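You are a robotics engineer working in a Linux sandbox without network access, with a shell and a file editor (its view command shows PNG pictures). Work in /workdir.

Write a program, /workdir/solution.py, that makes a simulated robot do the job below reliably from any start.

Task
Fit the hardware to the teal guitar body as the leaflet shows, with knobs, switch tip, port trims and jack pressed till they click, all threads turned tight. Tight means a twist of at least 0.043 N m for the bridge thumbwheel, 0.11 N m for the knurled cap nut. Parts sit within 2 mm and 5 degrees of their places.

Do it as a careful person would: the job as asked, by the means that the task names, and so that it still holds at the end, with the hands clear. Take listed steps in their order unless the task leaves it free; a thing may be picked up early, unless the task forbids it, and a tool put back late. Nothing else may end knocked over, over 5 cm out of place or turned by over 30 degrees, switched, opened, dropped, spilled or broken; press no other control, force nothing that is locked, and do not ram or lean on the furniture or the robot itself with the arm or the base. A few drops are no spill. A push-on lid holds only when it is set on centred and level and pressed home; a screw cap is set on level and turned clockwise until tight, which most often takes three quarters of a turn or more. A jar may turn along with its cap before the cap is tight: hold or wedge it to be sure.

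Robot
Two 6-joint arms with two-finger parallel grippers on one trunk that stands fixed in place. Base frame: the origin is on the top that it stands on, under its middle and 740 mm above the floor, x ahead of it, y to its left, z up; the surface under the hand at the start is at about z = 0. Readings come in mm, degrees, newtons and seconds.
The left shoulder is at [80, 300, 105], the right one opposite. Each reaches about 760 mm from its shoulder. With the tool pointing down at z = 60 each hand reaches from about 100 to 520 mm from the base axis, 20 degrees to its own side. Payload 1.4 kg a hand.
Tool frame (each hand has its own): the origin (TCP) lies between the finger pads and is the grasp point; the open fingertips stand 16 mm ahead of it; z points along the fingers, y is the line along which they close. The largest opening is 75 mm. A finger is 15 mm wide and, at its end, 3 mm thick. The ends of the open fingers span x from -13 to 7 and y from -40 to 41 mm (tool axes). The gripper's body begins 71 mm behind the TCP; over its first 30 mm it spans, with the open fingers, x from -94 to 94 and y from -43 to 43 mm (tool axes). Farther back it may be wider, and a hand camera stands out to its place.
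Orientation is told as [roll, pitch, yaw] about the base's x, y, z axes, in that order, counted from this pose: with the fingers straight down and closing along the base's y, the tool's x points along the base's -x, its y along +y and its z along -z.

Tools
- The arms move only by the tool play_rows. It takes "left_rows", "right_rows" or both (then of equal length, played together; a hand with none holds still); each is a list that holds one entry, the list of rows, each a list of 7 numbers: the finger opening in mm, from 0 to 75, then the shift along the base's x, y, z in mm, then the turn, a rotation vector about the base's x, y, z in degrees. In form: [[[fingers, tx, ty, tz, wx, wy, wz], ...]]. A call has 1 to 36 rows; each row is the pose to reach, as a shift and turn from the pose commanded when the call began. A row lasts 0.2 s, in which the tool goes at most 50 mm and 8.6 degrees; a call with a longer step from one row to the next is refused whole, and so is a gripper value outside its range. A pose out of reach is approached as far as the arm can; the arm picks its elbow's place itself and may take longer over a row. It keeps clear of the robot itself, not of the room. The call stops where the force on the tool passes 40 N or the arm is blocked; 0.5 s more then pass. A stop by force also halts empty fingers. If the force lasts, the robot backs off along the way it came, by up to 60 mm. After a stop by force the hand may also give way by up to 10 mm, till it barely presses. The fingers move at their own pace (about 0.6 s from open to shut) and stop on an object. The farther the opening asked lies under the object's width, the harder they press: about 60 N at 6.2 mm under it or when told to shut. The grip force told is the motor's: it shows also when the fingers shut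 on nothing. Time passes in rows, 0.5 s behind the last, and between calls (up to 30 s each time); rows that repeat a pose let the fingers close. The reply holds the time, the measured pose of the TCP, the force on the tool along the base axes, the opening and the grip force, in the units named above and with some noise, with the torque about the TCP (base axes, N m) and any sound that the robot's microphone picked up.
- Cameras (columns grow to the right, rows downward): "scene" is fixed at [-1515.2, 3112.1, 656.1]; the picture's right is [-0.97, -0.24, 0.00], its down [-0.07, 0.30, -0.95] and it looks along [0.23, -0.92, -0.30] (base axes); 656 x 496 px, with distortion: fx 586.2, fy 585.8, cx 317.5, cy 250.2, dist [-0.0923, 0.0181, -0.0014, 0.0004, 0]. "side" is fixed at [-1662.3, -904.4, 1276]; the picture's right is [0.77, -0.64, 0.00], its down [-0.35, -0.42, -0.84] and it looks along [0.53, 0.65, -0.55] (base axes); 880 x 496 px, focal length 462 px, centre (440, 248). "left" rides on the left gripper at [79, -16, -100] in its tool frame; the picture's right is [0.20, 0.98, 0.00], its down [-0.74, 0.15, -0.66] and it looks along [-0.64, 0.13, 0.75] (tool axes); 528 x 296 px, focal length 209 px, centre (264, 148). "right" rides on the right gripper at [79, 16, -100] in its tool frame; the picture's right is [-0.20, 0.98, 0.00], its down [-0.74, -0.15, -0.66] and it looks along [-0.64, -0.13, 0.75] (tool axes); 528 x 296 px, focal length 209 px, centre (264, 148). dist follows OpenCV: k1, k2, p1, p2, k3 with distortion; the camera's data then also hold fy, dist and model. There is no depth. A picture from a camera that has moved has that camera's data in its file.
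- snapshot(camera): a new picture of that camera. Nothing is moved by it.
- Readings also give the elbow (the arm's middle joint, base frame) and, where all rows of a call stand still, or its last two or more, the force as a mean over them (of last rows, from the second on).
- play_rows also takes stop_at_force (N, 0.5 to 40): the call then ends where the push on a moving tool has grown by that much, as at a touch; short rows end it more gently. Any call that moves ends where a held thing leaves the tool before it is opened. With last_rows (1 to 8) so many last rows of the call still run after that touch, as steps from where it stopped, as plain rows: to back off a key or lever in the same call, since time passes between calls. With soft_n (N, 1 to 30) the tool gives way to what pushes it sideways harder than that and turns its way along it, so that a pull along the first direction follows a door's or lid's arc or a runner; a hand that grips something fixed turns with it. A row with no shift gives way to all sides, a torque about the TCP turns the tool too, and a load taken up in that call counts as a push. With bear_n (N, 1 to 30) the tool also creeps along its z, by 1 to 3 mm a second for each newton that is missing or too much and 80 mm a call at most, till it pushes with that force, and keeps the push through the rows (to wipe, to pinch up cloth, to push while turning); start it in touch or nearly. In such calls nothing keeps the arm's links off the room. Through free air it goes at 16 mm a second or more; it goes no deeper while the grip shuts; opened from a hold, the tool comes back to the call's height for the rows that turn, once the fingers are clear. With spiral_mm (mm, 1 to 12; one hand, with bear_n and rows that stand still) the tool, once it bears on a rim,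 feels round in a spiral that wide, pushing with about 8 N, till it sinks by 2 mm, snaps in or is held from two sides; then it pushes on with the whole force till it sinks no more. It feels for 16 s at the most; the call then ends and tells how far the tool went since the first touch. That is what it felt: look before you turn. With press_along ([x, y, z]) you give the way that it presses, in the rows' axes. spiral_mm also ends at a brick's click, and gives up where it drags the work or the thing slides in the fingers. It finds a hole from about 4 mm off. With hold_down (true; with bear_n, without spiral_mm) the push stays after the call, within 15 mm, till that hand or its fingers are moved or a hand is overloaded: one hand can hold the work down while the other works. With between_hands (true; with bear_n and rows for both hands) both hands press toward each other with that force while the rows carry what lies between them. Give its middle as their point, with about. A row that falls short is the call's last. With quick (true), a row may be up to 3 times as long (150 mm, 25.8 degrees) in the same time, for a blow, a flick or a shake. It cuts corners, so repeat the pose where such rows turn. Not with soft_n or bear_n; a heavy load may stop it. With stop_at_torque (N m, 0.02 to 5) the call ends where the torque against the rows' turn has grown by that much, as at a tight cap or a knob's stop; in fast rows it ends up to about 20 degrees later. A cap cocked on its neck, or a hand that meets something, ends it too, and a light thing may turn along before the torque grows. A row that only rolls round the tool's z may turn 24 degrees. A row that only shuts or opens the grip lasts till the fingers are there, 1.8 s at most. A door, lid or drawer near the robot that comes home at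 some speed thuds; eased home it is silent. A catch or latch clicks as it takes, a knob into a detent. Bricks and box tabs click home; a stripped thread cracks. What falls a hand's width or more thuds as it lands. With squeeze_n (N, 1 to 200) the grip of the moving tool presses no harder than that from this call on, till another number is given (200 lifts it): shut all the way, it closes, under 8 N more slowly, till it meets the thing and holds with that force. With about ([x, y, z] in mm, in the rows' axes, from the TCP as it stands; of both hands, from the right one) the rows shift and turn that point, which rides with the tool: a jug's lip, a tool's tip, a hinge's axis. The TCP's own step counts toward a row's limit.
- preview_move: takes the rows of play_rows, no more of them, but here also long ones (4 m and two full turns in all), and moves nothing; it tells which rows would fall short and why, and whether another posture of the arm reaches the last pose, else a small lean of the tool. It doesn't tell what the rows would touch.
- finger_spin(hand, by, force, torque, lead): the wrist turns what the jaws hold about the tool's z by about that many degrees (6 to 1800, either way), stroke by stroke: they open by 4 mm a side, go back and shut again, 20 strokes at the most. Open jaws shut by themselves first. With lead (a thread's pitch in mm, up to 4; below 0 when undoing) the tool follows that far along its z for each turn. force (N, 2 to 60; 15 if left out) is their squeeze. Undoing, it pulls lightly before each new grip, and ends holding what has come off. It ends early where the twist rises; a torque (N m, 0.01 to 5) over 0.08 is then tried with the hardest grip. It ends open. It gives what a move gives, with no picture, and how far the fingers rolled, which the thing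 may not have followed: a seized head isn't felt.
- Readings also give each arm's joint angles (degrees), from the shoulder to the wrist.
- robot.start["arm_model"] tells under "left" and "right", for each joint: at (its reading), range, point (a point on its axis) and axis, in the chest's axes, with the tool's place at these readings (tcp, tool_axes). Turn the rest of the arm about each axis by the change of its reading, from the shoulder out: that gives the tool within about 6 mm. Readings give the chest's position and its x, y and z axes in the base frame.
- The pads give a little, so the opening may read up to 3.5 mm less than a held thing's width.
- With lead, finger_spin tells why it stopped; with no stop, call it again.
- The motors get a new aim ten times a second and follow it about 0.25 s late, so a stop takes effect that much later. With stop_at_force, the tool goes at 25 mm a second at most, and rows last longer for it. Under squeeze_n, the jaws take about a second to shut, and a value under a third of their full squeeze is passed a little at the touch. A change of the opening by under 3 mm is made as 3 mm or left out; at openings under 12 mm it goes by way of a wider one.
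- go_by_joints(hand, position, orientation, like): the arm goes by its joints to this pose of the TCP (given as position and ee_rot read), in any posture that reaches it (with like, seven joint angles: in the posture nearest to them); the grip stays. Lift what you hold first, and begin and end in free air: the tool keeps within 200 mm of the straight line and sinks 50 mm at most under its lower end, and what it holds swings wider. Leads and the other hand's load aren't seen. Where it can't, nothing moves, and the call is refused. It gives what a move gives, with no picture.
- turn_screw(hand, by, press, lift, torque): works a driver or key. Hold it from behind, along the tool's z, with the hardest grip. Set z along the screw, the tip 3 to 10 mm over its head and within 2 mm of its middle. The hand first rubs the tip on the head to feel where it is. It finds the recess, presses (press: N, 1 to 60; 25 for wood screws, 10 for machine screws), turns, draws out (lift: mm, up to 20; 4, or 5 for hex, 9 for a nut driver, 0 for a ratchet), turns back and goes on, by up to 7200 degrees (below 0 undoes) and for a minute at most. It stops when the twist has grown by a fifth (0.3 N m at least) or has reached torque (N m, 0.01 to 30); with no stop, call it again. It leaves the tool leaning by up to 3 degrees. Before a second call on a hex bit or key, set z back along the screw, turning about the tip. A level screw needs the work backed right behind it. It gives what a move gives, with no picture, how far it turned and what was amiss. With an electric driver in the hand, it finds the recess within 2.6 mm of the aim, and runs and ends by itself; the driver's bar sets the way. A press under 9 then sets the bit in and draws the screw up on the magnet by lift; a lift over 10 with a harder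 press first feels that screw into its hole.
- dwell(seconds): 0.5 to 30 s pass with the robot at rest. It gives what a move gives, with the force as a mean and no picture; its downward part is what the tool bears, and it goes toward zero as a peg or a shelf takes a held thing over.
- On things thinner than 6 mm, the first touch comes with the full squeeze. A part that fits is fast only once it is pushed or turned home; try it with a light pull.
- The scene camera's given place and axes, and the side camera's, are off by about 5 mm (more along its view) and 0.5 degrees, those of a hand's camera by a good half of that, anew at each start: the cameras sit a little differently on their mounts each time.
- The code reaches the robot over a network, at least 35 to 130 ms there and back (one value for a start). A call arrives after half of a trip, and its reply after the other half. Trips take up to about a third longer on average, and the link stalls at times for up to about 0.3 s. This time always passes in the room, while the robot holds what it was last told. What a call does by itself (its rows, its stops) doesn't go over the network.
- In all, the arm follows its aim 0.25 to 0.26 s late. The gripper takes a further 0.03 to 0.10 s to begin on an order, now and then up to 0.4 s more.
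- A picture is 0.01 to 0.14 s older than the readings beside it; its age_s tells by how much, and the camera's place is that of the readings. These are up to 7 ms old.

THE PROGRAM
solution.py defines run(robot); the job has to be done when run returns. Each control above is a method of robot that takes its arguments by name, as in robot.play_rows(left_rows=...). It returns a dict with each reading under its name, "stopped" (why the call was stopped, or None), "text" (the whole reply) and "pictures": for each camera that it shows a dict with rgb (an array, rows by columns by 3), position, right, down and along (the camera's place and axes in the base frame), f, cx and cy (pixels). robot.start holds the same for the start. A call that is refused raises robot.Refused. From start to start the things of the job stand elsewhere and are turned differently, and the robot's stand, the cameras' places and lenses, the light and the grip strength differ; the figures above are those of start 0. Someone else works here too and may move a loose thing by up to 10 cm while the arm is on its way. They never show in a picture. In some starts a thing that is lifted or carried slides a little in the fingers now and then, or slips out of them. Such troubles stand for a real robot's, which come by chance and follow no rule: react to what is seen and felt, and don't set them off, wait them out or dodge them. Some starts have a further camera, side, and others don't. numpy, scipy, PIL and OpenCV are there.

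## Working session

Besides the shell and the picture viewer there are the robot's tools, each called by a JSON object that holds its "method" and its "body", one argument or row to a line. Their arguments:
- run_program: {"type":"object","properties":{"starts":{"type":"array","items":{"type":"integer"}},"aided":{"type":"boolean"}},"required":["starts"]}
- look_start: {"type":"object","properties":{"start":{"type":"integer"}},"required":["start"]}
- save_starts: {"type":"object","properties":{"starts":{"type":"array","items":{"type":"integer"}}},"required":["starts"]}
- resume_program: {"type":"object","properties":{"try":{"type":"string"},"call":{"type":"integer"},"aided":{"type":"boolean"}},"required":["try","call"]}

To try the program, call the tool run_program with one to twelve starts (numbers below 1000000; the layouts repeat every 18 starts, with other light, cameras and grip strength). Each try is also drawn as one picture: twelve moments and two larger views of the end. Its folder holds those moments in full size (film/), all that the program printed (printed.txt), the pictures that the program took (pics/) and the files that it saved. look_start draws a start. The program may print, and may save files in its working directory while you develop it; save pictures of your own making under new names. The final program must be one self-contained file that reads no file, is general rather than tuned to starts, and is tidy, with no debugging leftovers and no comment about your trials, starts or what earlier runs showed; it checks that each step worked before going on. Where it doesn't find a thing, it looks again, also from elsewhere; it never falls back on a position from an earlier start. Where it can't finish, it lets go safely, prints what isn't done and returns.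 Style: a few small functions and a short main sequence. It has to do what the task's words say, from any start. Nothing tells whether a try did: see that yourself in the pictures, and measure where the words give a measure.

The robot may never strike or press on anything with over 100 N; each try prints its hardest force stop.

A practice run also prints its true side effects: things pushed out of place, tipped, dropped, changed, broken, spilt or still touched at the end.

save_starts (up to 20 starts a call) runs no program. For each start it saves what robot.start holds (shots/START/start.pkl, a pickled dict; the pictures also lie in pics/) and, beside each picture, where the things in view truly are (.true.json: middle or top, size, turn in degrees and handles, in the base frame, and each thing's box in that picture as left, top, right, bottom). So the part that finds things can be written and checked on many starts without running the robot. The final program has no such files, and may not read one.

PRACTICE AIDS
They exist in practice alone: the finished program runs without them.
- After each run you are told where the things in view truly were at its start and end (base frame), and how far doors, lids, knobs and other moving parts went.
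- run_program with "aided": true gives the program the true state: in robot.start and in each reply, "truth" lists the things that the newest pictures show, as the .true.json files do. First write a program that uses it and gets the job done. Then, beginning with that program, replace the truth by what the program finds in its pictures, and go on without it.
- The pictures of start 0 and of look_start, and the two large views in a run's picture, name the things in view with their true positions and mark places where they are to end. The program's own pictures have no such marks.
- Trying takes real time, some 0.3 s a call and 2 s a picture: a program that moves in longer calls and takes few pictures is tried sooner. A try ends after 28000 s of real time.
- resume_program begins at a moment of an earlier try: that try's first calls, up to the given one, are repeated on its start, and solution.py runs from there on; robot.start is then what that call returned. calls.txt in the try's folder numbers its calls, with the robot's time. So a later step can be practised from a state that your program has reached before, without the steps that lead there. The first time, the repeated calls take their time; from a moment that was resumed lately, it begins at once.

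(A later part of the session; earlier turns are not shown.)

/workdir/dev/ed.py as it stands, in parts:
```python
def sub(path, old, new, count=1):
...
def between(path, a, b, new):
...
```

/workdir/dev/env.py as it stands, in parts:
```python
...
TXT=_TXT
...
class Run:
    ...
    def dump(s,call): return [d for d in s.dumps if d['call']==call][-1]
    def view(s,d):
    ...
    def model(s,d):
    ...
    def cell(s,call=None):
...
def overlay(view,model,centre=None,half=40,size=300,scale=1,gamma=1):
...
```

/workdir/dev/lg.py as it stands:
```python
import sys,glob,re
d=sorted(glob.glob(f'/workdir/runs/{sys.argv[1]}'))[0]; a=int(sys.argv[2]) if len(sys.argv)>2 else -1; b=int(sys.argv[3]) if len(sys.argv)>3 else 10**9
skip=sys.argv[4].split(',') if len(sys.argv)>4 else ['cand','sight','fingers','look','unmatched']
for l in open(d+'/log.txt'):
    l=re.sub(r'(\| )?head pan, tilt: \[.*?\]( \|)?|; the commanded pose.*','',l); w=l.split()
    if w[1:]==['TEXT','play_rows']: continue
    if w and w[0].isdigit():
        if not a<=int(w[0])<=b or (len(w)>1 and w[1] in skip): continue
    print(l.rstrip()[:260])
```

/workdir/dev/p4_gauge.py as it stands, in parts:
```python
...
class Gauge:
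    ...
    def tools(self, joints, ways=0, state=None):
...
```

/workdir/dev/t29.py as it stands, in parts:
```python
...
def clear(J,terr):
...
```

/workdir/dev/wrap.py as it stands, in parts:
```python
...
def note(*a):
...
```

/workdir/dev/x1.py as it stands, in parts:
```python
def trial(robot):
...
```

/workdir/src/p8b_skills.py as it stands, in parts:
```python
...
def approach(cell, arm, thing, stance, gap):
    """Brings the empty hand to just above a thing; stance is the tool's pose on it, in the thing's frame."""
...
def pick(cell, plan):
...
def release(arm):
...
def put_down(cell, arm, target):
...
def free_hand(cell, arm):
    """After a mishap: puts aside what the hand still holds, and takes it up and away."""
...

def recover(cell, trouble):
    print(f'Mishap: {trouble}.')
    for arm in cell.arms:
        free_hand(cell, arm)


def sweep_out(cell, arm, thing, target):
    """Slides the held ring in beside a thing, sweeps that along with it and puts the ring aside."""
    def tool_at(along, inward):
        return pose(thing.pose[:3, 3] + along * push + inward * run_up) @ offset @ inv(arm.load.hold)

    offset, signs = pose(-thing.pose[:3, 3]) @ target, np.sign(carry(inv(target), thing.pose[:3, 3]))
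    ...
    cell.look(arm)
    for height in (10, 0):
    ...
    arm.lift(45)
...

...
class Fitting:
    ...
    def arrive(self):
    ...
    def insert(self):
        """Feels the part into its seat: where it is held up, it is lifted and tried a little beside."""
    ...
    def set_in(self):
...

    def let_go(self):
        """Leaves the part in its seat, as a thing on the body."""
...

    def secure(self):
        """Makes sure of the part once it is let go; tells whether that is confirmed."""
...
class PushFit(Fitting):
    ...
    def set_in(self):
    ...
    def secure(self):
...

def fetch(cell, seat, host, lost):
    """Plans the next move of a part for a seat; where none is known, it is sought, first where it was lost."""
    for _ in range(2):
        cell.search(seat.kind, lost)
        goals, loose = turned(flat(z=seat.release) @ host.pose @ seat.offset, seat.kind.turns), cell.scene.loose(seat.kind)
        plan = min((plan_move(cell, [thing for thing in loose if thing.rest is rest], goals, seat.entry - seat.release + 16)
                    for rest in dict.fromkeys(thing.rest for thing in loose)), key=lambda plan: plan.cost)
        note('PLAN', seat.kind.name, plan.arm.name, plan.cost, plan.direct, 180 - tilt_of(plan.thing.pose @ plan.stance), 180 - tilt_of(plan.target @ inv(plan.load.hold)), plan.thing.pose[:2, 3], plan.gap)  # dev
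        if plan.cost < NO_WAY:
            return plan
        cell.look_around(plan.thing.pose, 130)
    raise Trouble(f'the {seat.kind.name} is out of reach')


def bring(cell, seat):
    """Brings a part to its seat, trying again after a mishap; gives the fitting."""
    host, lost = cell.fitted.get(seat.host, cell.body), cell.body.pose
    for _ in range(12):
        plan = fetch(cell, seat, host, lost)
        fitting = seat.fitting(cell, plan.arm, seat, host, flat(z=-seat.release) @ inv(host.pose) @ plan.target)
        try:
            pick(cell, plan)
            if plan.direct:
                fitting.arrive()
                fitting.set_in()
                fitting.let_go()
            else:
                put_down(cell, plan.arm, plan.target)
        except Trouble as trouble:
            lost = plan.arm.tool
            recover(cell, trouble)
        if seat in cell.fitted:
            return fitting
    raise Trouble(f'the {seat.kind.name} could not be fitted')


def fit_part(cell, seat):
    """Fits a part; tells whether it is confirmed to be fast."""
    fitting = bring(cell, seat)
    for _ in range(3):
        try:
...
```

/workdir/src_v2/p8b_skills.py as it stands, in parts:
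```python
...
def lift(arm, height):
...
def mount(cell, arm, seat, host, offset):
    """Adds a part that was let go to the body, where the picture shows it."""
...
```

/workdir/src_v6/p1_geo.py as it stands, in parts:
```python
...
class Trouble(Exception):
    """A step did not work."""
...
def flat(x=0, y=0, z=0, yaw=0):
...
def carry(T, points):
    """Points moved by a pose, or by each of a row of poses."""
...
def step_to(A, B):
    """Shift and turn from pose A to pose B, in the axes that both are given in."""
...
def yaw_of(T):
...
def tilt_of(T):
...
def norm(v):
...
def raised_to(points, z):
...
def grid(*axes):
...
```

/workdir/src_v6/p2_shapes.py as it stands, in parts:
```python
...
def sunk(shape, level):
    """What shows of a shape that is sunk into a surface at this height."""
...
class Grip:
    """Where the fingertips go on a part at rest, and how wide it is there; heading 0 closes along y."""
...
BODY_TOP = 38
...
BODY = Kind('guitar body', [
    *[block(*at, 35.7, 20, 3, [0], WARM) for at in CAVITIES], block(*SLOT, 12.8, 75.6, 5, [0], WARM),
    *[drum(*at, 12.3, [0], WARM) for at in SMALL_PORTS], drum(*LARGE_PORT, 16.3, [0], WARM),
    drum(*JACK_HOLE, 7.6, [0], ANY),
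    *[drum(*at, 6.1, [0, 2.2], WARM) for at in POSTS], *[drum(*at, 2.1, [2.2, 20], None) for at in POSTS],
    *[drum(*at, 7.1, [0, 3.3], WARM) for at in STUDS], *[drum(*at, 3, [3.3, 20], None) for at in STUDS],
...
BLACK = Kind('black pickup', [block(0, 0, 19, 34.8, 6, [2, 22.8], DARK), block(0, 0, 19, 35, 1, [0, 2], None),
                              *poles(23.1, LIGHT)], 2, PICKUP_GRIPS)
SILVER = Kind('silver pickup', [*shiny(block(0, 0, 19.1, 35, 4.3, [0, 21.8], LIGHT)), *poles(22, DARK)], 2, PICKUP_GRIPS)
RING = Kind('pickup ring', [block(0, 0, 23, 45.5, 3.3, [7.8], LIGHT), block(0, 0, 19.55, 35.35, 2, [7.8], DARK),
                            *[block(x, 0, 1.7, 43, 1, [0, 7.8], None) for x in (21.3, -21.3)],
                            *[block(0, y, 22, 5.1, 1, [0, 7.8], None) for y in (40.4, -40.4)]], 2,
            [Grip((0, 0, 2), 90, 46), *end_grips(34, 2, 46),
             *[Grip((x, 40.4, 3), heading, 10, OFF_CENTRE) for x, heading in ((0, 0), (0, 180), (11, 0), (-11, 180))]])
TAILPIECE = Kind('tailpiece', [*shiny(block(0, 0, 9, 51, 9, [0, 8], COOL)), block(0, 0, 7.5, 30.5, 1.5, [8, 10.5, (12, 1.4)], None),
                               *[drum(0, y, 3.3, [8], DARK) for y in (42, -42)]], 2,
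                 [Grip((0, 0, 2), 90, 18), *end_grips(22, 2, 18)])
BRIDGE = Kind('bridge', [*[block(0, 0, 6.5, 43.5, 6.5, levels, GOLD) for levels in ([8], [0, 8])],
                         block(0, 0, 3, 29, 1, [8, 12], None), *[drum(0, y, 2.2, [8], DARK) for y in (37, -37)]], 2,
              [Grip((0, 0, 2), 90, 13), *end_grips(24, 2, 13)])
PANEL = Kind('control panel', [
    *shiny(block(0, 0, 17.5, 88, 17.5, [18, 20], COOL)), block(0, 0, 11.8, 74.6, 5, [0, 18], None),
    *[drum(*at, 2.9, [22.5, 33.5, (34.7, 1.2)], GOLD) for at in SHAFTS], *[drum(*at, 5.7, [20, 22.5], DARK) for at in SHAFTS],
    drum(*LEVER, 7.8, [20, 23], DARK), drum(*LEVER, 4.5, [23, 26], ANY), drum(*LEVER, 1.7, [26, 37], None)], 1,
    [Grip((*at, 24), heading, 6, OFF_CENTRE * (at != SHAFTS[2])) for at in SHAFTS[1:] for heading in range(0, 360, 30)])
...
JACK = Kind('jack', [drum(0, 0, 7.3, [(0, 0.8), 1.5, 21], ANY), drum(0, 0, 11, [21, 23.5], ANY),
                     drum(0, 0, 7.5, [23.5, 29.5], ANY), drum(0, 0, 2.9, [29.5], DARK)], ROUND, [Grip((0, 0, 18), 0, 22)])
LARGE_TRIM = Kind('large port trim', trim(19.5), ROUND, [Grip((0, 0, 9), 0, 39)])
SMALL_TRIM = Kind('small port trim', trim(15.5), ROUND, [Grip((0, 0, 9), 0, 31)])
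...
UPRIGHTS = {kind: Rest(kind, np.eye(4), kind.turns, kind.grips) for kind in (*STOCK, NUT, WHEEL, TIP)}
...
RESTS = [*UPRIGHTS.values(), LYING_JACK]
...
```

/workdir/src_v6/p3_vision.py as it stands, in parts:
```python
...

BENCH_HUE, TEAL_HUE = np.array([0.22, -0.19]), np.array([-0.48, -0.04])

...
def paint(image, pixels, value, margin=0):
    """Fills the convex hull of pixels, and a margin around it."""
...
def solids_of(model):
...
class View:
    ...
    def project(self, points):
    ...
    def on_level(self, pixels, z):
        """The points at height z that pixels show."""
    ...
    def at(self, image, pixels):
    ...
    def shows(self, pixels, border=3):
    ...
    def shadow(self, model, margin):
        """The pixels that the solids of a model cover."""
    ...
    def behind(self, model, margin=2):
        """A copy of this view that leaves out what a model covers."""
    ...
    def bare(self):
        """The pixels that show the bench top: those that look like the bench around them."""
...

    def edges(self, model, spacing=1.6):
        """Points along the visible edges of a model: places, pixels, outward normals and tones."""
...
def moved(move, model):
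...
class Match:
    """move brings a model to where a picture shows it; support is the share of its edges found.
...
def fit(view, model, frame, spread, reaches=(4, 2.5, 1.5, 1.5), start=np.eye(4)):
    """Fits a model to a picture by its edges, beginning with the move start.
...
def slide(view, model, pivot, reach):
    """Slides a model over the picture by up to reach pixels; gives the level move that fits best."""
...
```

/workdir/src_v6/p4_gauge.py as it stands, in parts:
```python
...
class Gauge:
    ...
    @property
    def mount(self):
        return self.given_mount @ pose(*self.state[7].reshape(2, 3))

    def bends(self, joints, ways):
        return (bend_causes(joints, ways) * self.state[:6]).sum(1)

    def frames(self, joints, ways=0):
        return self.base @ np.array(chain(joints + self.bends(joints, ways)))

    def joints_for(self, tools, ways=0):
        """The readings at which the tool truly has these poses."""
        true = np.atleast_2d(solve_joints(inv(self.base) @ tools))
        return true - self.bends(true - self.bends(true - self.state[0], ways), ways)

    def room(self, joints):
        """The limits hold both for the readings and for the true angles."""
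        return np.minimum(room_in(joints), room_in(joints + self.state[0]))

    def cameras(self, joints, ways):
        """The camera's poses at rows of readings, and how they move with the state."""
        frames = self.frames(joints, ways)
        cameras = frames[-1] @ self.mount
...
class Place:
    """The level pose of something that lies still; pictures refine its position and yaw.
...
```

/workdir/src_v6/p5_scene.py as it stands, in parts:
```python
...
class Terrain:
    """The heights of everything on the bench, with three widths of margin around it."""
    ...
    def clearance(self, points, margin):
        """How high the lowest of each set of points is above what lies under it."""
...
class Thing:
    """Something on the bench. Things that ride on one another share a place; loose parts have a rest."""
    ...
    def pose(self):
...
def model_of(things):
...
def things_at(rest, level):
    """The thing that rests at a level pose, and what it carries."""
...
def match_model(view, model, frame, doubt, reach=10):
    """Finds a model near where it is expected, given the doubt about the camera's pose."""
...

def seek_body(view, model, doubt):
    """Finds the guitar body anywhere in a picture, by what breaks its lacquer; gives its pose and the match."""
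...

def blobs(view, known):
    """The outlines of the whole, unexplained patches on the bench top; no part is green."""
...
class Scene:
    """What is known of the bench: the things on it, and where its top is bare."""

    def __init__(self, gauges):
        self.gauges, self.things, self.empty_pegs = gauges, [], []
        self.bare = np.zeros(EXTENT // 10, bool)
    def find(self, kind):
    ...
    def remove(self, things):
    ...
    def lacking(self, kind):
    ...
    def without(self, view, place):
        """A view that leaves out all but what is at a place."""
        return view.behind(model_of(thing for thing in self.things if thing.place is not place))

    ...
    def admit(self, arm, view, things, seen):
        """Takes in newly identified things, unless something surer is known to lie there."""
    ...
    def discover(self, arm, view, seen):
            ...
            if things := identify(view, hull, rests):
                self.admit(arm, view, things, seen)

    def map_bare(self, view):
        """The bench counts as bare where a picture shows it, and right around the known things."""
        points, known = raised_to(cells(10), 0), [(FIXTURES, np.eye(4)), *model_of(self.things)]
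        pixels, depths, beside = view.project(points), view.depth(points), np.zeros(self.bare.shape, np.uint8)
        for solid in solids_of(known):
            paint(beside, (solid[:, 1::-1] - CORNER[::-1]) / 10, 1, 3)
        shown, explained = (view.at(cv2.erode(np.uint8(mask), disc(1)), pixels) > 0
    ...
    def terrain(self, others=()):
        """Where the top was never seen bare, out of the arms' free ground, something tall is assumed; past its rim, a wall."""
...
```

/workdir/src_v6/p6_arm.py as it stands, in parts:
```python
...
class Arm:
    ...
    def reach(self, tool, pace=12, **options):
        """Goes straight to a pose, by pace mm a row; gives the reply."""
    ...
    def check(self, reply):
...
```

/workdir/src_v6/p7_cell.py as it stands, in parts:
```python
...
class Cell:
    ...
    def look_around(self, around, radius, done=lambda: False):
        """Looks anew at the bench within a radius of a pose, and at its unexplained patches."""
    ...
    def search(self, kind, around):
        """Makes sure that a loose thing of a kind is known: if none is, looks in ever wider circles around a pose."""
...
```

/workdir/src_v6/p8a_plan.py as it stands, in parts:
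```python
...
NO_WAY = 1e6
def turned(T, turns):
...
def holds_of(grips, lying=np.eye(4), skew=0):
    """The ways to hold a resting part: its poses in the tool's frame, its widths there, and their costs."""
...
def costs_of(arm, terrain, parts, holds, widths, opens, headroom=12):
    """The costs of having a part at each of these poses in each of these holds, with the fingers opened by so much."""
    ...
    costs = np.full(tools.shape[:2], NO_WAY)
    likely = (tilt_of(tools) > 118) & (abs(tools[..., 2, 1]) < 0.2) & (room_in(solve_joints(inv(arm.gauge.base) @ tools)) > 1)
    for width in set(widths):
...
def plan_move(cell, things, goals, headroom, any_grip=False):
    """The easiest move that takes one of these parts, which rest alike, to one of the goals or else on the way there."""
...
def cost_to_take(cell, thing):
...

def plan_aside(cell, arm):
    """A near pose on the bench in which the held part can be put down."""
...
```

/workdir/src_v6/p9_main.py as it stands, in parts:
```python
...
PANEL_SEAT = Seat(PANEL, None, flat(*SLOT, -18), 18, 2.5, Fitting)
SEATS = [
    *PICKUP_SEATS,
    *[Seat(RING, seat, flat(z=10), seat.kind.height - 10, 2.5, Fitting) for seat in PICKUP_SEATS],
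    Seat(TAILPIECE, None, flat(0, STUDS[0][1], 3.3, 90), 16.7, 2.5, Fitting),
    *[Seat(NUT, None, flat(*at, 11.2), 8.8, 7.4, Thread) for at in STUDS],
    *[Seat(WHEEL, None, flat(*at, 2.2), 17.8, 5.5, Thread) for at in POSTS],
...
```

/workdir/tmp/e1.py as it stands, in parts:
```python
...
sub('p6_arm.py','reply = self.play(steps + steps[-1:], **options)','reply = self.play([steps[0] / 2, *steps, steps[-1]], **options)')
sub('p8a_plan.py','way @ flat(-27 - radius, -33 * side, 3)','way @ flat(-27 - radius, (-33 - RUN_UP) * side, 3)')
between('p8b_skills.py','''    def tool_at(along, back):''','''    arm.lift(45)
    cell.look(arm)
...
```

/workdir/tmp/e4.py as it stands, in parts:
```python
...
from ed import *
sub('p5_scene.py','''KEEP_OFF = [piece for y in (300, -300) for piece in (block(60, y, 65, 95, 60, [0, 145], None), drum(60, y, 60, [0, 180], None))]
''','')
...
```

```bash
cd /workdir && python3 dev/lg.py 026_start59 95 125 cand,sight,fingers | head -40; python3 - <<'E'
import sys; sys.path.insert(0,'/workdir/dev')
from env import *
R=Run('026_start59'); print([d['call'] for d in R.dumps if 100<d['call']<140])
R=Run('026_start63'); print([d['call'] for d in R.dumps if 300<d['call']<330])
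E
```

```text
99 look left [-68.4 20.7 88.0 68.1 1.24 -32.3] [0.53 0.12] 5
101 focus 0.80 330 [-0.51 -0.51 -0.37 -0.02 0.00 -0.05]
103 at grasp [0.03 0.50 0.60 0.19 0.03 0.03]
104 gripped 37.8 38 [-0.70 0.50 0.20]
107 look left [-15.9 14.4 94.0 68.8 2.33 18.8] [0.40 0.12] 4
108 load False 0.78 293 [0.49 -0.09 -0.06 0.00 -0.03 -0.02]
108 focus 0.78 379 [0.61 0.09 0.08 0.12 0.02 0.06]
109 TEXT play_rows stopped in row 4 (left hand): the held thing left the tool
109 PRINT Mishap: the left arm was stopped: stopped in row 4 (left hand): the held thing left the tool
112 look left [-32.7 0.29 101.9 59.9 -4.50 29.7] [0.45 0.12] 5
114 look left [-24.6 -14.3 115.8 65.8 0.75 31.8] [0.50 0.12] 4
116 look left [-21.7 2.61 96.9 58.2 -1.97 17.1] [0.40 0.12] 3
118 look left [-24.6 6.50 98.2 77.9 -6.07 28.3] [0.45 0.12] 4
120 look left [16.1 -4.44 118.7 64.0 -29.7 72.9] [0.47 0.14] 2
122 look left [-23.1 -11.9 117.0 56.4 -36.8 87.6] [0.50 0.13] 3
124 look left [25.1 -8.14 108.1 71.8 0.76 42.2] [0.43 0.12] 6
[101, 107, 108, 112, 114, 116, 118, 120, 122, 124, 126, 128, 130, 132, 134, 136, 138]
[308, 310, 312, 314, 316, 318, 320, 322, 325, 327]
```

```bash
cd /workdir && python3 - <<'E'
import sys; sys.path.insert(0,'/workdir/dev')
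from env import *
ims=[]
for run,cs in (('026_start59',(112,116)),('026_start63',(308,312))):
    R=Run(run)
    for c in cs:
        d=R.dump(c); v=R.view(d); ims.append(overlay(v,R.model(d),scale=1.5))
cv2.imwrite('/workdir/tmp/v.png',np.vstack([np.hstack(ims[k:k+2]) for k in range(0,len(ims),2)])[:,:,::-1])
E
```

```text
(no output)
```

View /workdir/tmp/v.png

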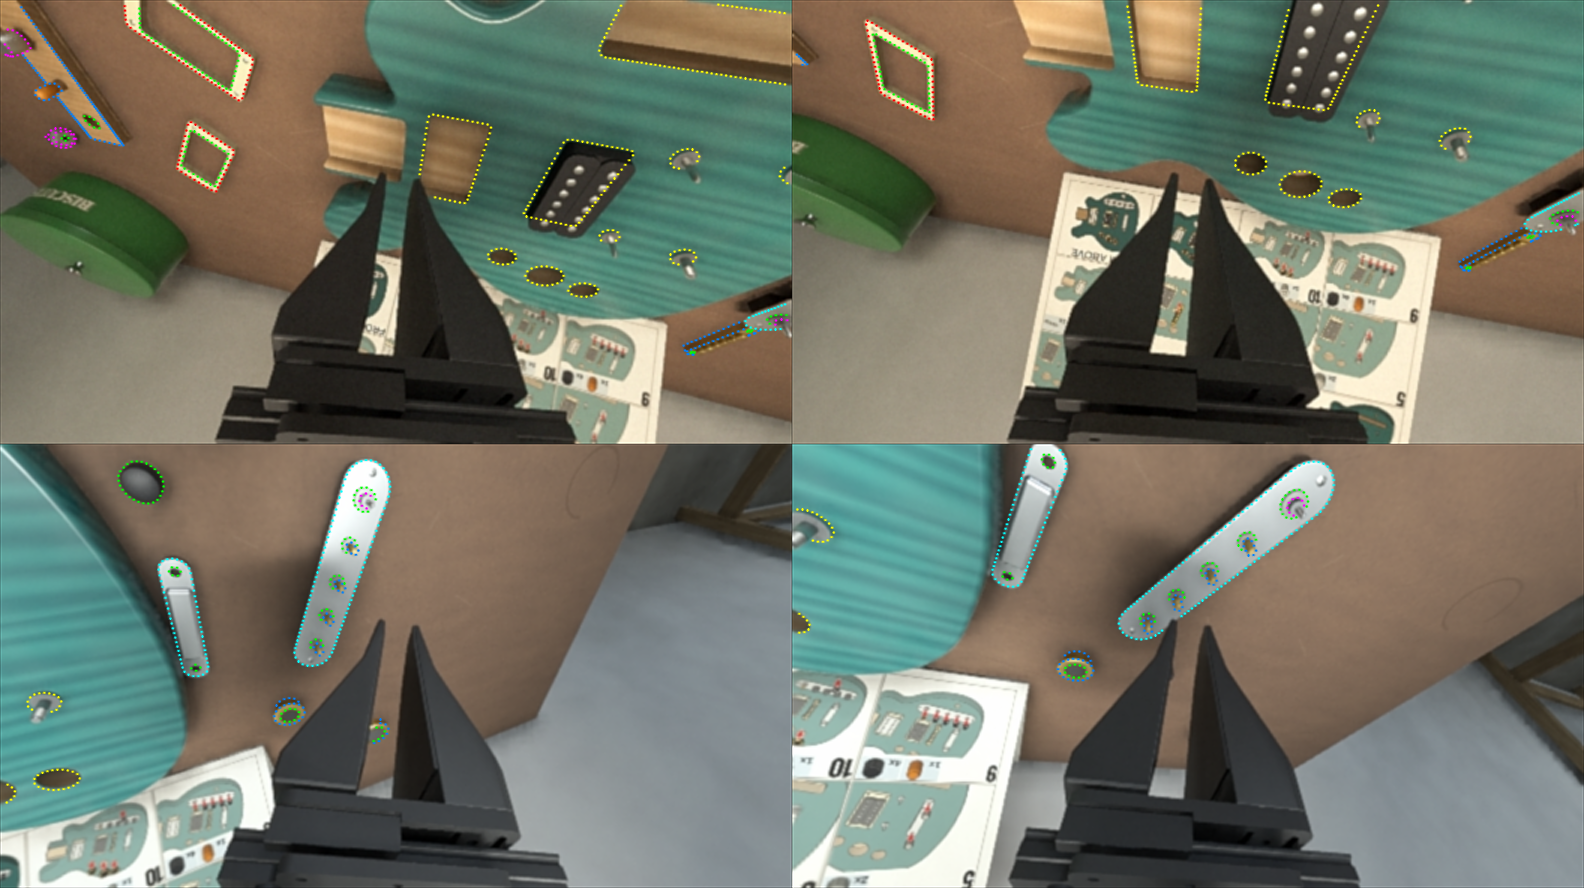

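```bash
cd /workdir && cat dev/ed.py && cat build.py && python3 - <<'E'
import sys; sys.path.insert(0,'/workdir/dev')
from env import *
# colours of the wood in cavities, of teal, over several runs
for run in ['026_start%d'%k for k in (55,56,57,58,59,60,61,62,63,64,65,90)]:
    R=Run(run); out=[]
    for d in R.dumps[2:30]:
        b=[t for t in d['things'] if t[0]=='guitar body']
        if not b or any(not t[2] and t[0]!='guitar body' for t in d['things']): continue
        v=R.view(d); T=b[0][1]; row=[]
        for pts in (grid(np.arange(-30,31,6),np.arange(-15,16,5),[0]), grid([-95],np.arange(-20,110,6),[0]), grid(108+np.arange(-10,11,4),26+np.arange(-10,11,4),[0]), grid(np.arange(-60,60,8),[130,140],[0])):
            px=v.project(carry(T,pts)); ok=v.shows(px)
            row.append(np.percentile(v.at(v.colour,px[ok]),[10,90],axis=0).T.ravel() if ok.sum()>10 else np.full(6,np.nan))
        out.append(row)
    print(run,np.nanmedian(out,0).round(2).tolist())
E
```

```text
def sub(path, old, new, count=1):
    path='/workdir/src/'+path if not path.startswith('/') else path
    s=open(path).read(); assert s.count(old)>=1,(path,old); open(path,'w').write(s.replace(old,new,count))
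def between(path, a, b, new):
    path='/workdir/src/'+path
    s=open(path).read(); i=s.index(a); j=s.index(b,i) if b else len(s); open(path,'w').write(s[:i]+new+s[j:])
"""build.py final | dev [extra.py] [run:call]"""
import sys,glob,os
parts=sorted(glob.glob('/workdir/src/p*.py'))
src=''.join(open(f).read() for f in parts)
if sys.argv[1]=='final':
    src=''.join(l for l in src.splitlines(True) if not l.rstrip().endswith('# dev'))
else:
    res='RESUME_FILE, RESUME_CALL = None, 0\n'
    for a in sys.argv[2:]:
        if a.endswith('.py'): src+='\n\n'+open(a).read()
        else:
            r,c=a.split(':'); f=glob.glob(f'/workdir/runs/{r}*/ck{int(c):04d}.pkl')[0]
            import base64,zlib
            res='import base64, zlib\nRESUME_FILE, RESUME_CALL = zlib.decompress(base64.b85decode(%r)), %d\n'%(base64.b85encode(zlib.compress(open(f,'rb').read(),9)),int(c))
    src+='\n'+res+open('/workdir/dev/wrap.py').read()
compile(src,'solution.py','exec')
open('/workdir/solution.py','w').write(src); print(len(src.splitlines()),'lines',len(src),'bytes')
026_start55 [[-0.08, 0.56, 0.14, 0.23, -0.33, -0.23], [-0.75, -0.56, 0.18, 0.22, -0.38, -0.32], [-0.65, -0.22, 0.11, 0.19, -0.31, -0.23], [0.03, 0.13, -0.57, -0.47, -0.04, -0.02]]
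026_start56 [[-0.15, 0.6, 0.16, 0.23, -0.35, -0.23], [-0.68, -0.19, 0.15, 0.2, -0.35, -0.25], [-0.52, -0.17, 0.07, 0.19, -0.31, -0.21], [0.02, 0.16, -0.49, -0.39, -0.05, -0.02]]
026_start57 [[-0.28, 0.67, 0.12, 0.24, -0.35, -0.23], [-0.48, 0.29, 0.17, 0.25, -0.35, -0.24], [-0.65, -0.28, -0.05, 0.17, -0.29, -0.18], [-0.1, 0.04, -0.57, -0.49, -0.05, -0.03]]
026_start58 [[-0.31, 0.59, 0.16, 0.25, -0.38, -0.25], [-0.26, 0.23, 0.17, 0.21, -0.32, -0.24], [-0.83, -0.25, 0.12, 0.19, -0.36, -0.23], [-0.01, 0.12, -0.51, -0.42, -0.05, -0.02]]
026_start59 [[-0.33, 0.63, 0.14, 0.27, -0.4, -0.22], [-0.52, 0.02, 0.16, 0.24, -0.37, -0.24], [-0.7, -0.3, 0.01, 0.18, -0.31, -0.23], [-0.05, 0.06, -0.53, -0.4, -0.05, -0.02]]
026_start60 [[-0.27, 0.57, 0.05, 0.26, -0.39, -0.18], [-0.49, 0.29, 0.16, 0.26, -0.36, -0.24], [-0.69, -0.22, -0.02, 0.18, -0.3, -0.21], [-0.07, 0.06, -0.52, -0.42, -0.04, -0.02]]
026_start61 [[-0.39, 0.54, 0.15, 0.24, -0.37, -0.23], [-0.65, 0.09, 0.15, 0.24, -0.37, -0.22], [-0.76, -0.25, 0.02, 0.18, -0.31, -0.21], [-0.0, 0.22, -0.39, -0.24, -0.05, -0.03]]
026_start62 [[-0.26, 0.68, 0.14, 0.24, -0.33, -0.23], [-0.52, 0.26, 0.17, 0.26, -0.35, -0.25], [-0.62, -0.28, -0.04, 0.17, -0.28, -0.18], [-0.14, 0.01, -0.57, -0.48, -0.05, -0.02]]
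026_start63 [[-0.25, 0.69, 0.13, 0.24, -0.33, -0.22], [-0.6, -0.39, 0.17, 0.24, -0.34, -0.27], [-0.61, -0.31, 0.12, 0.2, -0.29, -0.22], [-0.03, 0.12, -0.57, -0.48, -0.05, -0.03]]
026_start64 [[-0.23, 0.6, 0.15, 0.23, -0.34, -0.23], [-0.63, -0.19, 0.17, 0.23, -0.35, -0.26], [-0.65, -0.17, 0.1, 0.18, -0.32, -0.23], [-0.07, 0.06, -0.49, -0.42, -0.05, -0.03]]
026_start65 [[-0.28, 0.54, 0.05, 0.23, -0.34, -0.18], [-0.54, 0.28, 0.18, 0.26, -0.35, -0.24], [-0.64, -0.3, 0.06, 0.19, -0.28, -0.21], [-0.11, 0.01, -0.55, -0.48, -0.05, -0.03]]
026_start90 [[-0.23, 0.6, 0.15, 0.25, -0.36, -0.23], [-0.58, -0.36, 0.15, 0.21, -0.35, -0.26], [-0.59, -0.32, 0.07, 0.2, -0.33, -0.22], [-0.03, 0.14, -0.54, -0.38, -0.04, -0.03]]
```

```bash
cd /workdir && python3 - <<'E'
import sys; sys.path.insert(0,'/workdir/dev')
from ed import *
sub('p3_vision.py',"BENCH_HUE, TEAL_HUE = np.array([0.22, -0.19]), np.array([-0.48, -0.04])",
"BENCH_HUE, TEAL_HUE, WOOD_HUE = np.array([(0.22, -0.19), (-0.48, -0.04), (0.2, -0.27)])")
sub('p3_vision.py','''    def edges(self, model''','''    def wood(self):
        return (norm(self.colour[..., 1:] - WOOD_HUE) < 0.11) & (self.colour[..., 0] < 0.8)

    def edges(self, model''')
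between('p5_scene.py','def seek_body(','def blobs(','''def best_covers(view, evidence, middle, patches, turns=1):
    """The three level poses near a point in which flat patches, each with a weight, cover the most evidence."""
    pixels = view.project(middle + raised_to(grid(*[np.arange(-360, 361, 4)] * 2), 0))
    image = np.where(view.shows(pixels), view.at(evidence, pixels), 0).astype(np.float32).reshape(181, 181)
    trials = []
    for yaw in range(0, 360 // turns, 6):
        pattern = np.zeros((101, 101), np.float32)
        for points, weight in patches:
            paint(pattern, carry(flat(yaw=yaw), points)[:, 1::-1] / 4 + 50.5, weight)
        _, score, _, at = cv2.minMaxLoc(cv2.matchTemplate(image, pattern, cv2.TM_CCORR))
        trials.append((score, flat(*middle + (4 * at[1] - 160, 4 * at[0] - 160, 0), yaw)))
    return [T for _, T in sorted(trials, key=lambda trial: -trial[0])[:3]]


def seek_body(view, model, doubt):
    """Finds the guitar body anywhere in a picture, by what breaks its lacquer; gives its pose and the match."""
    teal = view.teal() & (view.hidden == 0)
    if teal.sum() < 1500:
        return np.eye(4), Match(np.eye(4))
    middle = view.on_level(np.median(np.argwhere(teal), 0)[::-1], BODY_TOP)
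    patches = [(carry(T, piece.points), 0.3 if piece is BODY.shape[-1] else -1) for shape, T in model[::-1] for piece in shape[::-1]]
    return max(((T, match_model(view, moved(T, model), T, np.maximum(doubt, (1, 0.6))))
                for T in best_covers(view, 2 * teal - 1, middle, patches)),
               key=lambda found: found[1].support * min(found[1].count, 300))


def seated(kind, T):
    """What shows of a part in a pose on or in the body."""
    return sunk(kind.shape, BODY_TOP - T[2, 3]) if T[2, 3] < BODY_TOP else kind.shape


def seek_fallen(view, kind, body, known, seats):
    """Finds a part that lies on the body: in one of these seats, flat on its top, or aslant. Gives a list of it, or none."""
    teal, best, found = view.teal(), 0.3, []
    odd = ~teal & ~view.wood() & (view.shadow(known, 1) == 0)
    evidence = 1.0 * odd * view.shadow(model_of([body]), 4) - teal
    guesses = [(UPRIGHTS[kind], seated(kind, T), T, (0.7, 0.7, 4, 1, 1, 1), 1.1) for T in seats]
    for rest in [rest for rest in RESTS if rest.kind is kind]:
        patches, half = [(points, 1) for points in solids_of([(kind.shape, rest.pose)])], flat(z=kind.height / 2)
        for T in best_covers(view, evidence, (half @ body.pose)[:3, 3], patches, rest.turns):
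            T = inv(half) @ T @ rest.pose
            T = slide(view, [(kind.shape, T)], T[:3, 3], 10) @ T
            guesses += [(rest, kind.shape, T, (6, 6, 0.01, 0.01, 0.01, 6), 1), (rest, kind.shape, T, (6, 6, 5, 10, 10, 6), 0.85)]
    for rest, shape, T, spread, trust in guesses:
        match = fit(view, [(shape, T)], pose(T[:3, 3]), spread, (7, 5, 4, 3, 2, 1.5, 1.5))
        T = match.move @ T
        inside = view.shadow([(shape, T)], 0) > view.hidden
        merit = trust * match.support * min(odd[inside].sum() / max(0.6 * inside.sum(), 100), 1)
        note('fallen', kind.name, trust, T[:3, 3], tilt_of(T), match.support, match.count, odd[inside].mean(), merit)  # dev
        if merit > best and view.shows(view.project(carry(T, kind.points))).mean() > 0.8:
            place = Place(flat(*T[:2, 3], BODY_TOP, yaw_of(T @ inv(rest.pose))))
            best, found = merit, [Thing(kind, place, inv(place.pose) @ T, rest, shape)]
    return found


''')
sub('p5_scene.py','''    """What is known of the bench: the things on it, and where its top is bare."""

    def __init__(self, gauges):
        self.gauges, self.things, self.empty_pegs = gauges, [], []''','''    """What is known of the bench: the things on it, where its top is bare, and the seats of parts that have fallen."""

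    def __init__(self, gauges):
        self.gauges, self.things, self.empty_pegs, self.fallen = gauges, [], [], {}''')
sub('p5_scene.py','''        """A view that leaves out all but what is at a place."""
        return view.behind(model_of(thing for thing in self.things if thing.place is not place))''',
'''        """A view that leaves out all but what is at a place, and the body under it."""
        others = [thing for thing in self.things if thing.place is not place]
        return view.behind(model_of(thing for thing in others if thing.kind is not BODY or place.first[2, 3] < BODY_TOP / 2))''')
sub('p5_scene.py','''                self.admit(arm, view, things, seen)

''','''                self.admit(arm, view, things, seen)
        body = self.find(BODY)[0]
        for kind, seats in self.fallen.items():
            if self.lacking(kind) and body.place in seen and not arm.load:
                known = model_of(thing for thing in self.things if thing is not body)
                self.things += seek_fallen(view, kind, body, known, seats)

''')
sub('p8a_plan.py',"(abs(tools[..., 2, 1]) < 0.2)","(abs(tools[..., 2, 1]) < 0.5)")
sub('p8a_plan.py','''def plan_aside(''','''def plan_shove(cell, thing):
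    """The arm, the pose of its shut fingers and the shift that best push a hemmed-in part into the open."""
    holds, widths, _ = holds_of([Grip((0, 0, 2), heading, 0) for heading in range(0, 360, 30)])
    before, level, options = {arm: cell.terrain(arm) for arm in cell.arms}, thing.place.pose, [(NO_WAY,)]
    cell.scene.remove([thing])
    after = {arm: cell.terrain(arm) for arm in cell.arms}
    for way in turned(level, min(max(thing.rest.turns, 4), 12)):
        outline = carry(inv(way) @ thing.pose, thing.kind.points)
        for length in (30, 55, 80):
            lane = grid(np.arange(0, outline[:, 0].max() + length, 4), np.linspace(-0.4, 0.4, 5) * outline[:, 1].max(), [1])
            if after[cell.arms[0]].clearance(carry(way, lane), Terrain.NARROW) < 0:
                break
            tips = np.array([way @ flat(outline[:, 0].min() - 10 + along) for along in np.linspace(0, length + 6, 5)])
            onward = min(cost_to_take(cell, *things_at(thing.rest, pose(length * way[:3, 0]) @ level)), 400) + length
            for arm in cell.arms:
                costs = np.maximum(costs_of(arm, before[arm], tips[:1], holds, widths, [0]),
                                   costs_of(arm, after[arm], tips, holds, widths, [0])).max(0)
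                options.append((costs.min() + onward, arm, tips[0] @ inv(holds[costs.argmin()]), (length + 6) * way[:3, 0]))
    cell.scene.things.append(thing)
    cost, *shove = min(options, key=lambda option: option[0])
    note('SHOVE', thing.kind.name, cost, shove[2:])  # dev
    if cost >= NO_WAY:
        raise Trouble(f'the {thing.kind.name} is out of reach')
    return shove


def plan_aside(''')
between('p8b_skills.py','def recover(','def sweep_out(','''def recover(cell, trouble, seats=()):
    """Frees the hands after a mishap, and looks for a part that has slipped out; it may lie in one of these seats."""
    print(f'Mishap: {trouble}.')
    for arm in cell.arms:
        load, where = arm.load, arm.tool
        free_hand(cell, arm)
        if load and cell.scene.lacking(load.kind):
            cell.scene.fallen[load.kind] = seats
            cell.look_around(where, 130, lambda: not cell.scene.lacking(load.kind))


def shove(cell, thing):
    """Pushes a part that the fingers cannot get around into the open."""
    arm, tool, shift = plan_shove(cell, thing)
    stance = inv(thing.pose) @ tool
    approach(cell, arm, thing, stance, 0)
    arm.check(arm.reach(thing.pose @ stance, 5))
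    cell.scene.remove([thing])
    for share in (1, 0.9):
        arm.check(arm.reach(pose(share * shift) @ thing.pose @ stance, 5))
    arm.lift(50)
    cell.look_around(pose(shift) @ thing.pose, 80, lambda: not cell.scene.lacking(thing.kind))


''')
between('p8b_skills.py','    def let_go(self):','    def secure(self):','''    def mount(self):
        """Notes the part as a thing on the body."""
        kind = self.seat.kind
        self.thing = Thing(kind, self.host.place, inv(self.host.place.pose) @ self.goal, None, seated(kind, self.goal))
        self.cell.scene.things.append(self.thing)
        self.cell.fitted[self.seat] = self.thing

    def let_go(self):
        release(self.arm)
        self.mount()
        self.arm.lift(32)

    def adopt(self):
        """Mounts a part that has fallen into the seat."""
        for thing in self.cell.scene.loose(self.seat.kind):
            miss = step_to(self.goal, thing.pose)
            if norm(miss[:2]) < 3 and abs(miss[2]) < self.seat.inside and norm(miss[3:5]) < 6:
                self.cell.scene.remove([thing])
                return self.mount()

''')
between('p8b_skills.py','def fetch(','def fit_part(','''def fetch(cell, seat, host, lost):
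    """Plans the next move of a part for a seat; where none is known, it is sought, first where it was lost."""
    cell.search(seat.kind, lost)
    goals, loose = turned(flat(z=seat.release) @ host.pose @ seat.offset, seat.kind.turns), cell.scene.loose(seat.kind)
    plan = min((plan_move(cell, [thing for thing in loose if thing.rest is rest], goals, seat.entry - seat.release + 16)
                for rest in dict.fromkeys(thing.rest for thing in loose)), key=lambda plan: plan.cost)
    note('PLAN', seat.kind.name, plan.arm.name, plan.cost, plan.direct, 180 - tilt_of(plan.thing.pose @ plan.stance), 180 - tilt_of(plan.target @ inv(plan.load.hold)), plan.thing.pose[:3, 3], plan.gap)  # dev
    return plan


def bring(cell, seat):
    """Brings a part to its seat, trying again after a mishap; gives the fitting."""
    host, lost = cell.fitted.get(seat.host, cell.body), cell.body.pose
    for _ in range(14):
        plan = fetch(cell, seat, host, lost)
        offset = flat(z=-seat.release) @ inv(host.pose) @ plan.target if plan.direct else seat.offset
        fitting, aslant = seat.fitting(cell, plan.arm, seat, host, offset), tilt_of(plan.thing.pose @ inv(plan.thing.rest.pose)) > 1
        try:
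            if plan.cost >= NO_WAY:
                cell.look_around(plan.thing.pose, 130)
                if plan.thing in cell.scene.things and cost_to_take(cell, plan.thing) >= NO_WAY:
                    shove(cell, plan.thing)
                continue
            pick(cell, plan)
            if plan.direct and not aslant:
                fitting.arrive()
                fitting.set_in()
                fitting.let_go()
            else:
                put_down(cell, plan.arm, plan_aside(cell, plan.arm) if plan.direct else plan.target)
        except Trouble as trouble:
            lost = plan.arm.tool
            recover(cell, trouble, [fitting.goal])
            fitting.adopt()
        if seat in cell.fitted:
            return fitting
    raise Trouble(f'the {seat.kind.name} could not be fitted')


''')
E
grep -n "fallen\b" src/*.py | head
```

```text
src/p5_scene.py:113:def seek_fallen(view, kind, body, known, seats):
src/p5_scene.py:130:        note('fallen', kind.name, trust, T[:3, 3], tilt_of(T), match.support, match.count, odd[inside].mean(), merit)  # dev
src/p5_scene.py:196:    """What is known of the bench: the things on it, where its top is bare, and the seats of parts that have fallen."""
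src/p5_scene.py:199:        self.gauges, self.things, self.empty_pegs, self.fallen = gauges, [], [], {}
src/p5_scene.py:318:        for kind, seats in self.fallen.items():
src/p5_scene.py:321:                self.things += seek_fallen(view, kind, body, known, seats)
src/p8b_skills.py:142:            cell.scene.fallen[load.kind] = seats
src/p8b_skills.py:373:        """Mounts a part that has fallen into the seat."""
```

```bash
cd /workdir && cat > dev/t67.py <<'E'
import sys; sys.path.insert(0,'/workdir/dev')
from env import *
R=Run('026_start59')
for c in (112,114,116,118,120,122):
    d=R.dump(c); v=R.view(d); T=[t for t in d['things'] if t[0]=='guitar body'][0][1]
    body=Thing(BODY,Place(T),np.eye(4)); known=[m for m in R.model(d) if m[0] is not BODY.shape]
    TXT.clear(); t=time.time()
    for kind,seats in ((BLACK,[T@SEATS[0].offset]),(SILVER,[T@SEATS[1].offset]),(RING,[]),(JACK,[T@SEATS[16].offset]),(SMALL_TRIM,[T@SEATS[18].offset]),(LARGE_TRIM,[T@SEATS[17].offset]),(PANEL,[T@PANEL_SEAT.offset]),(BRIDGE,[T@SEATS[9].offset]),(TAILPIECE,[T@SEATS[4].offset])):
        n=len(TXT); f=seek_fallen(v,kind,body,known if kind is BLACK else known+[(BLACK.shape,T@SEATS[0].offset)],seats)
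        print(c,kind.name,[x.pose[:3,3] for x in f],max(TXT[n:],key=lambda l:float(l.split()[-1]))[10:])
    print(time.time()-t)
R=Run('026_start63'); cell=R.cell(322); cell.scene.fallen={}
th=cell.scene.loose(TAILPIECE)[0]; t=time.time(); TXT.clear(); arm,tool,shift=plan_shove(cell,th); print(TXT,arm.name,tool,shift,time.time()-t)
E
python3 dev/t67.py 2>&1 | cut -c1-170
```

```text
/workdir/src/p5_scene.py:130: RuntimeWarning: Mean of empty slice.
  note('fallen', kind.name, trust, T[:3, 3], tilt_of(T), match.support, match.count, odd[inside].mean(), merit)  # dev
numpy/_core/_methods.py:144: RuntimeWarning: invalid value encountered in s
  ret = ret.dtype.type(ret / rcount)
112 black pickup [array([337.89, 213.06,  29.21])] black pickup 1.10 [337.9 213.1 29.2] 0.40 0.90 234 0.89 0.99
112 silver pickup [] silver pickup 1 [478.4 302.0 37.8] 0.00 0.29 148 0.51 0.24
112 pickup ring [] pickup ring 1 [492.2 345.4 37.8] 0.00 0.19 197 0.51 0.17
112 jack [array([522.01, 292.06,  45.06])] jack 1 [522.0 292.1 45.1] 80.5 0.38 52 1.00 0.38
112 small port trim [] small port trim 1 [492.7 309.4 37.8] 0.00 0.21 73 0.72 0.21
112 large port trim [] large port trim 0.85 [501.8 330.5 35.3] 16.1 0.26 98 0.86 0.22
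112 control panel [] control panel 1 [487.7 279.2 37.8] 0.00 0.20 223 0.63 0.20
112 bridge [] bridge 1 [511.4 296.4 37.8] 0.00 0.16 116 0.98 0.16
112 tailpiece [] tailpiece 1 [482.4 307.8 37.8] 0.00 0.28 56 0.39 0.18
1.883460521697998
114 black pickup [] black pickup 1.10 [339.0 213.3 27.9] 0.50 0.89 53 0.87 0.97
114 silver pickup [array([447.2 ,  89.88,  37.86])] silver pickup 1 [447.2 89.9 37.9] 0.00 0.35 126 0.56 0.33
114 pickup ring [array([473.98,  68.48,  37.7 ])] pickup ring 0.85 [474.0 68.5 37.7] 11.1 0.41 161 0.75 0.35
114 jack [array([468.82,  78.07,  40.74])] jack 0.85 [468.8 78.1 40.7] 13.3 0.53 57 0.88 0.45
114 small port trim [array([468.29,  87.4 ,  37.86])] small port trim 1 [468.3 87.4 37.9] 0.00 0.31 63 0.89 0.31
114 large port trim [] large port trim 0.85 [472.6 82.3 34.8] 10.4 0.34 78 0.87 0.29
114 control panel [] control panel 0.85 [453.0 63.5 41.5] 11.6 0.20 242 0.50 0.14
114 bridge [] bridge 1 [459.0 94.5 37.9] 0.00 0.28 97 0.67 0.28
114 tailpiece [array([455.6 ,  86.06,  37.86])] tailpiece 1 [455.6 86.1 37.9] 0.00 0.34 42 0.56 0.31
1.7311673164367676
116 black pickup [array([338.2, 212.9,  29.7])] black pickup 1.10 [338.2 212.9 29.7] 1.00 0.94 271 0.95 1.03
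116 silver pickup [] silver pickup 1 [484.9 211.3 37.9] 0.00 0.30 115 0.56 0.29
116 pickup ring [] pickup ring 1 [500.5 189.4 37.9] 0.00 0.28 108 0.75 0.28
116 jack [array([493.97, 218.8 ,  48.49])] jack 0.85 [494.0 218.8 48.5] 91.8 0.37 61 0.98 0.31
116 small port trim [] small port trim 1 [482.6 189.0 37.9] 0.00 0.22 49 0.83 0.22
116 large port trim [] large port trim 0.85 [486.5 186.1 39.6] 3.49 0.26 49 0.87 0.22
116 control panel [] control panel 1 [489.7 158.6 37.9] 0.00 0.21 151 0.82 0.21
116 bridge [] bridge 1 [493.6 221.5 37.9] 0.00 0.24 104 0.68 0.24
116 tailpiece [array([489.48, 221.49,  37.87])] tailpiece 0.85 [493.0 218.5 38.5] 0.30 0.53 32 0.68 0.45
1.6939454078674316
118 black pickup [] black pickup 1.10 [338.8 213.1 27.5] 0.25 0.90 52 0.85 0.99
118 silver pickup [] silver pickup 1 [208.2 199.0 37.9] 0.00 0.09 331 0.61 0.09
118 pickup ring [] pickup ring 1 [212.0 173.2 37.9] 0.00 0.06 362 0.43 0.05
118 jack [] jack 1 [209.7 195.3 45.1] 80.5 0.21 110 0.94 0.21
118 small port trim [] small port trim 1 [203.5 214.9 37.9] 0.00 0.09 135 0.91 0.09
118 large port trim [] large port trim 1 [209.4 213.6 37.9] 0.00 0.08 174 0.86 0.08
118 control panel [] control panel 1 [210.2 150.4 37.9] 0.00 0.09 477 0.37 0.06
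118 bridge [] bridge 0.85 [208.1 193.6 33.8] 40.2 0.18 284 0.69 0.15
118 tailpiece [] tailpiece 1 [220.8 184.2 37.9] 0.00 0.16 198 0.60 0.16
2.0573153495788574
120 black pickup [array([339.04, 214.16,  30.52])] black pickup 1.10 [339.0 214.2 30.5] 0.90 0.76 256 0.99 0.84
120 silver pickup [] silver pickup 1 [281.1 211.3 37.9] 0.00 0.16 272 1.00 0.16
120 pickup ring [] pickup ring 1 [281.5 207.9 37.9] 0.00 0.23 308 0.97 0.23
120 jack [] jack 1 [235.0 180.6 45.1] 80.5 0.16 103 0.95 0.16
120 small port trim [] small port trim 1 [255.8 185.0 37.9] 0.00 0.09 114 0.85 0.09
120 large port trim [] large port trim 1.10 [447.6 237.0 24.7] 0.80 0.27 123 0.17 0.08
120 control panel [] control panel 0.85 [280.1 245.3 38.7] 4.97 0.23 295 0.97 0.20
120 bridge [] bridge 1 [265.4 214.3 37.9] 0.00 0.26 274 1.00 0.26
120 tailpiece [] tailpiece 1 [268.0 212.7 37.9] 0.00 0.26 180 1.00 0.26
1.8596739768981934
122 black pickup [] black pickup 1 [350.2 54.8 37.9] 0.00 0.18 153 0.30 0.09
122 silver pickup [] silver pickup 1 [333.6 55.5 37.9] 0.00 0.33 134 0.31 0.17
122 pickup ring [] pickup ring 1 [329.6 67.7 37.9] 0.00 0.13 127 0.40 0.09
122 jack [array([370.21,  45.09,  45.08])] jack 1 [370.2 45.1 45.1] 80.5 0.40 63 0.59 0.40
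122 small port trim [] small port trim 1 [371.4 66.3 37.9] 0.00 0.30 77 0.45 0.22
122 large port trim [] large port trim 1 [370.8 55.0 37.9] 0.00 0.22 101 0.46 0.17
122 control panel [] control panel 1 [292.2 53.9 37.9] 0.00 0.17 244 0.20 0.06
122 bridge [] bridge 1 [339.0 40.3 37.9] 0.00 0.28 166 0.31 0.15
122 tailpiece [] tailpiece 1 [231.6 122.2 37.9] 0.00 0.27 62 0.56 0.25
1.5806808471679688
['-1 SHOVE tailpiece 430.0 ([-35.2 7.52 -0.00])'] left [[ -0.21  -0.98   0.   434.46]
 [ -0.98   0.21  -0.   281.29]
 [  0.    -0.    -1.    18.13]
 [  0.     0.     0.     1.  ]] [-35.21   7.52  -0.  ] 1.656726598739624
```

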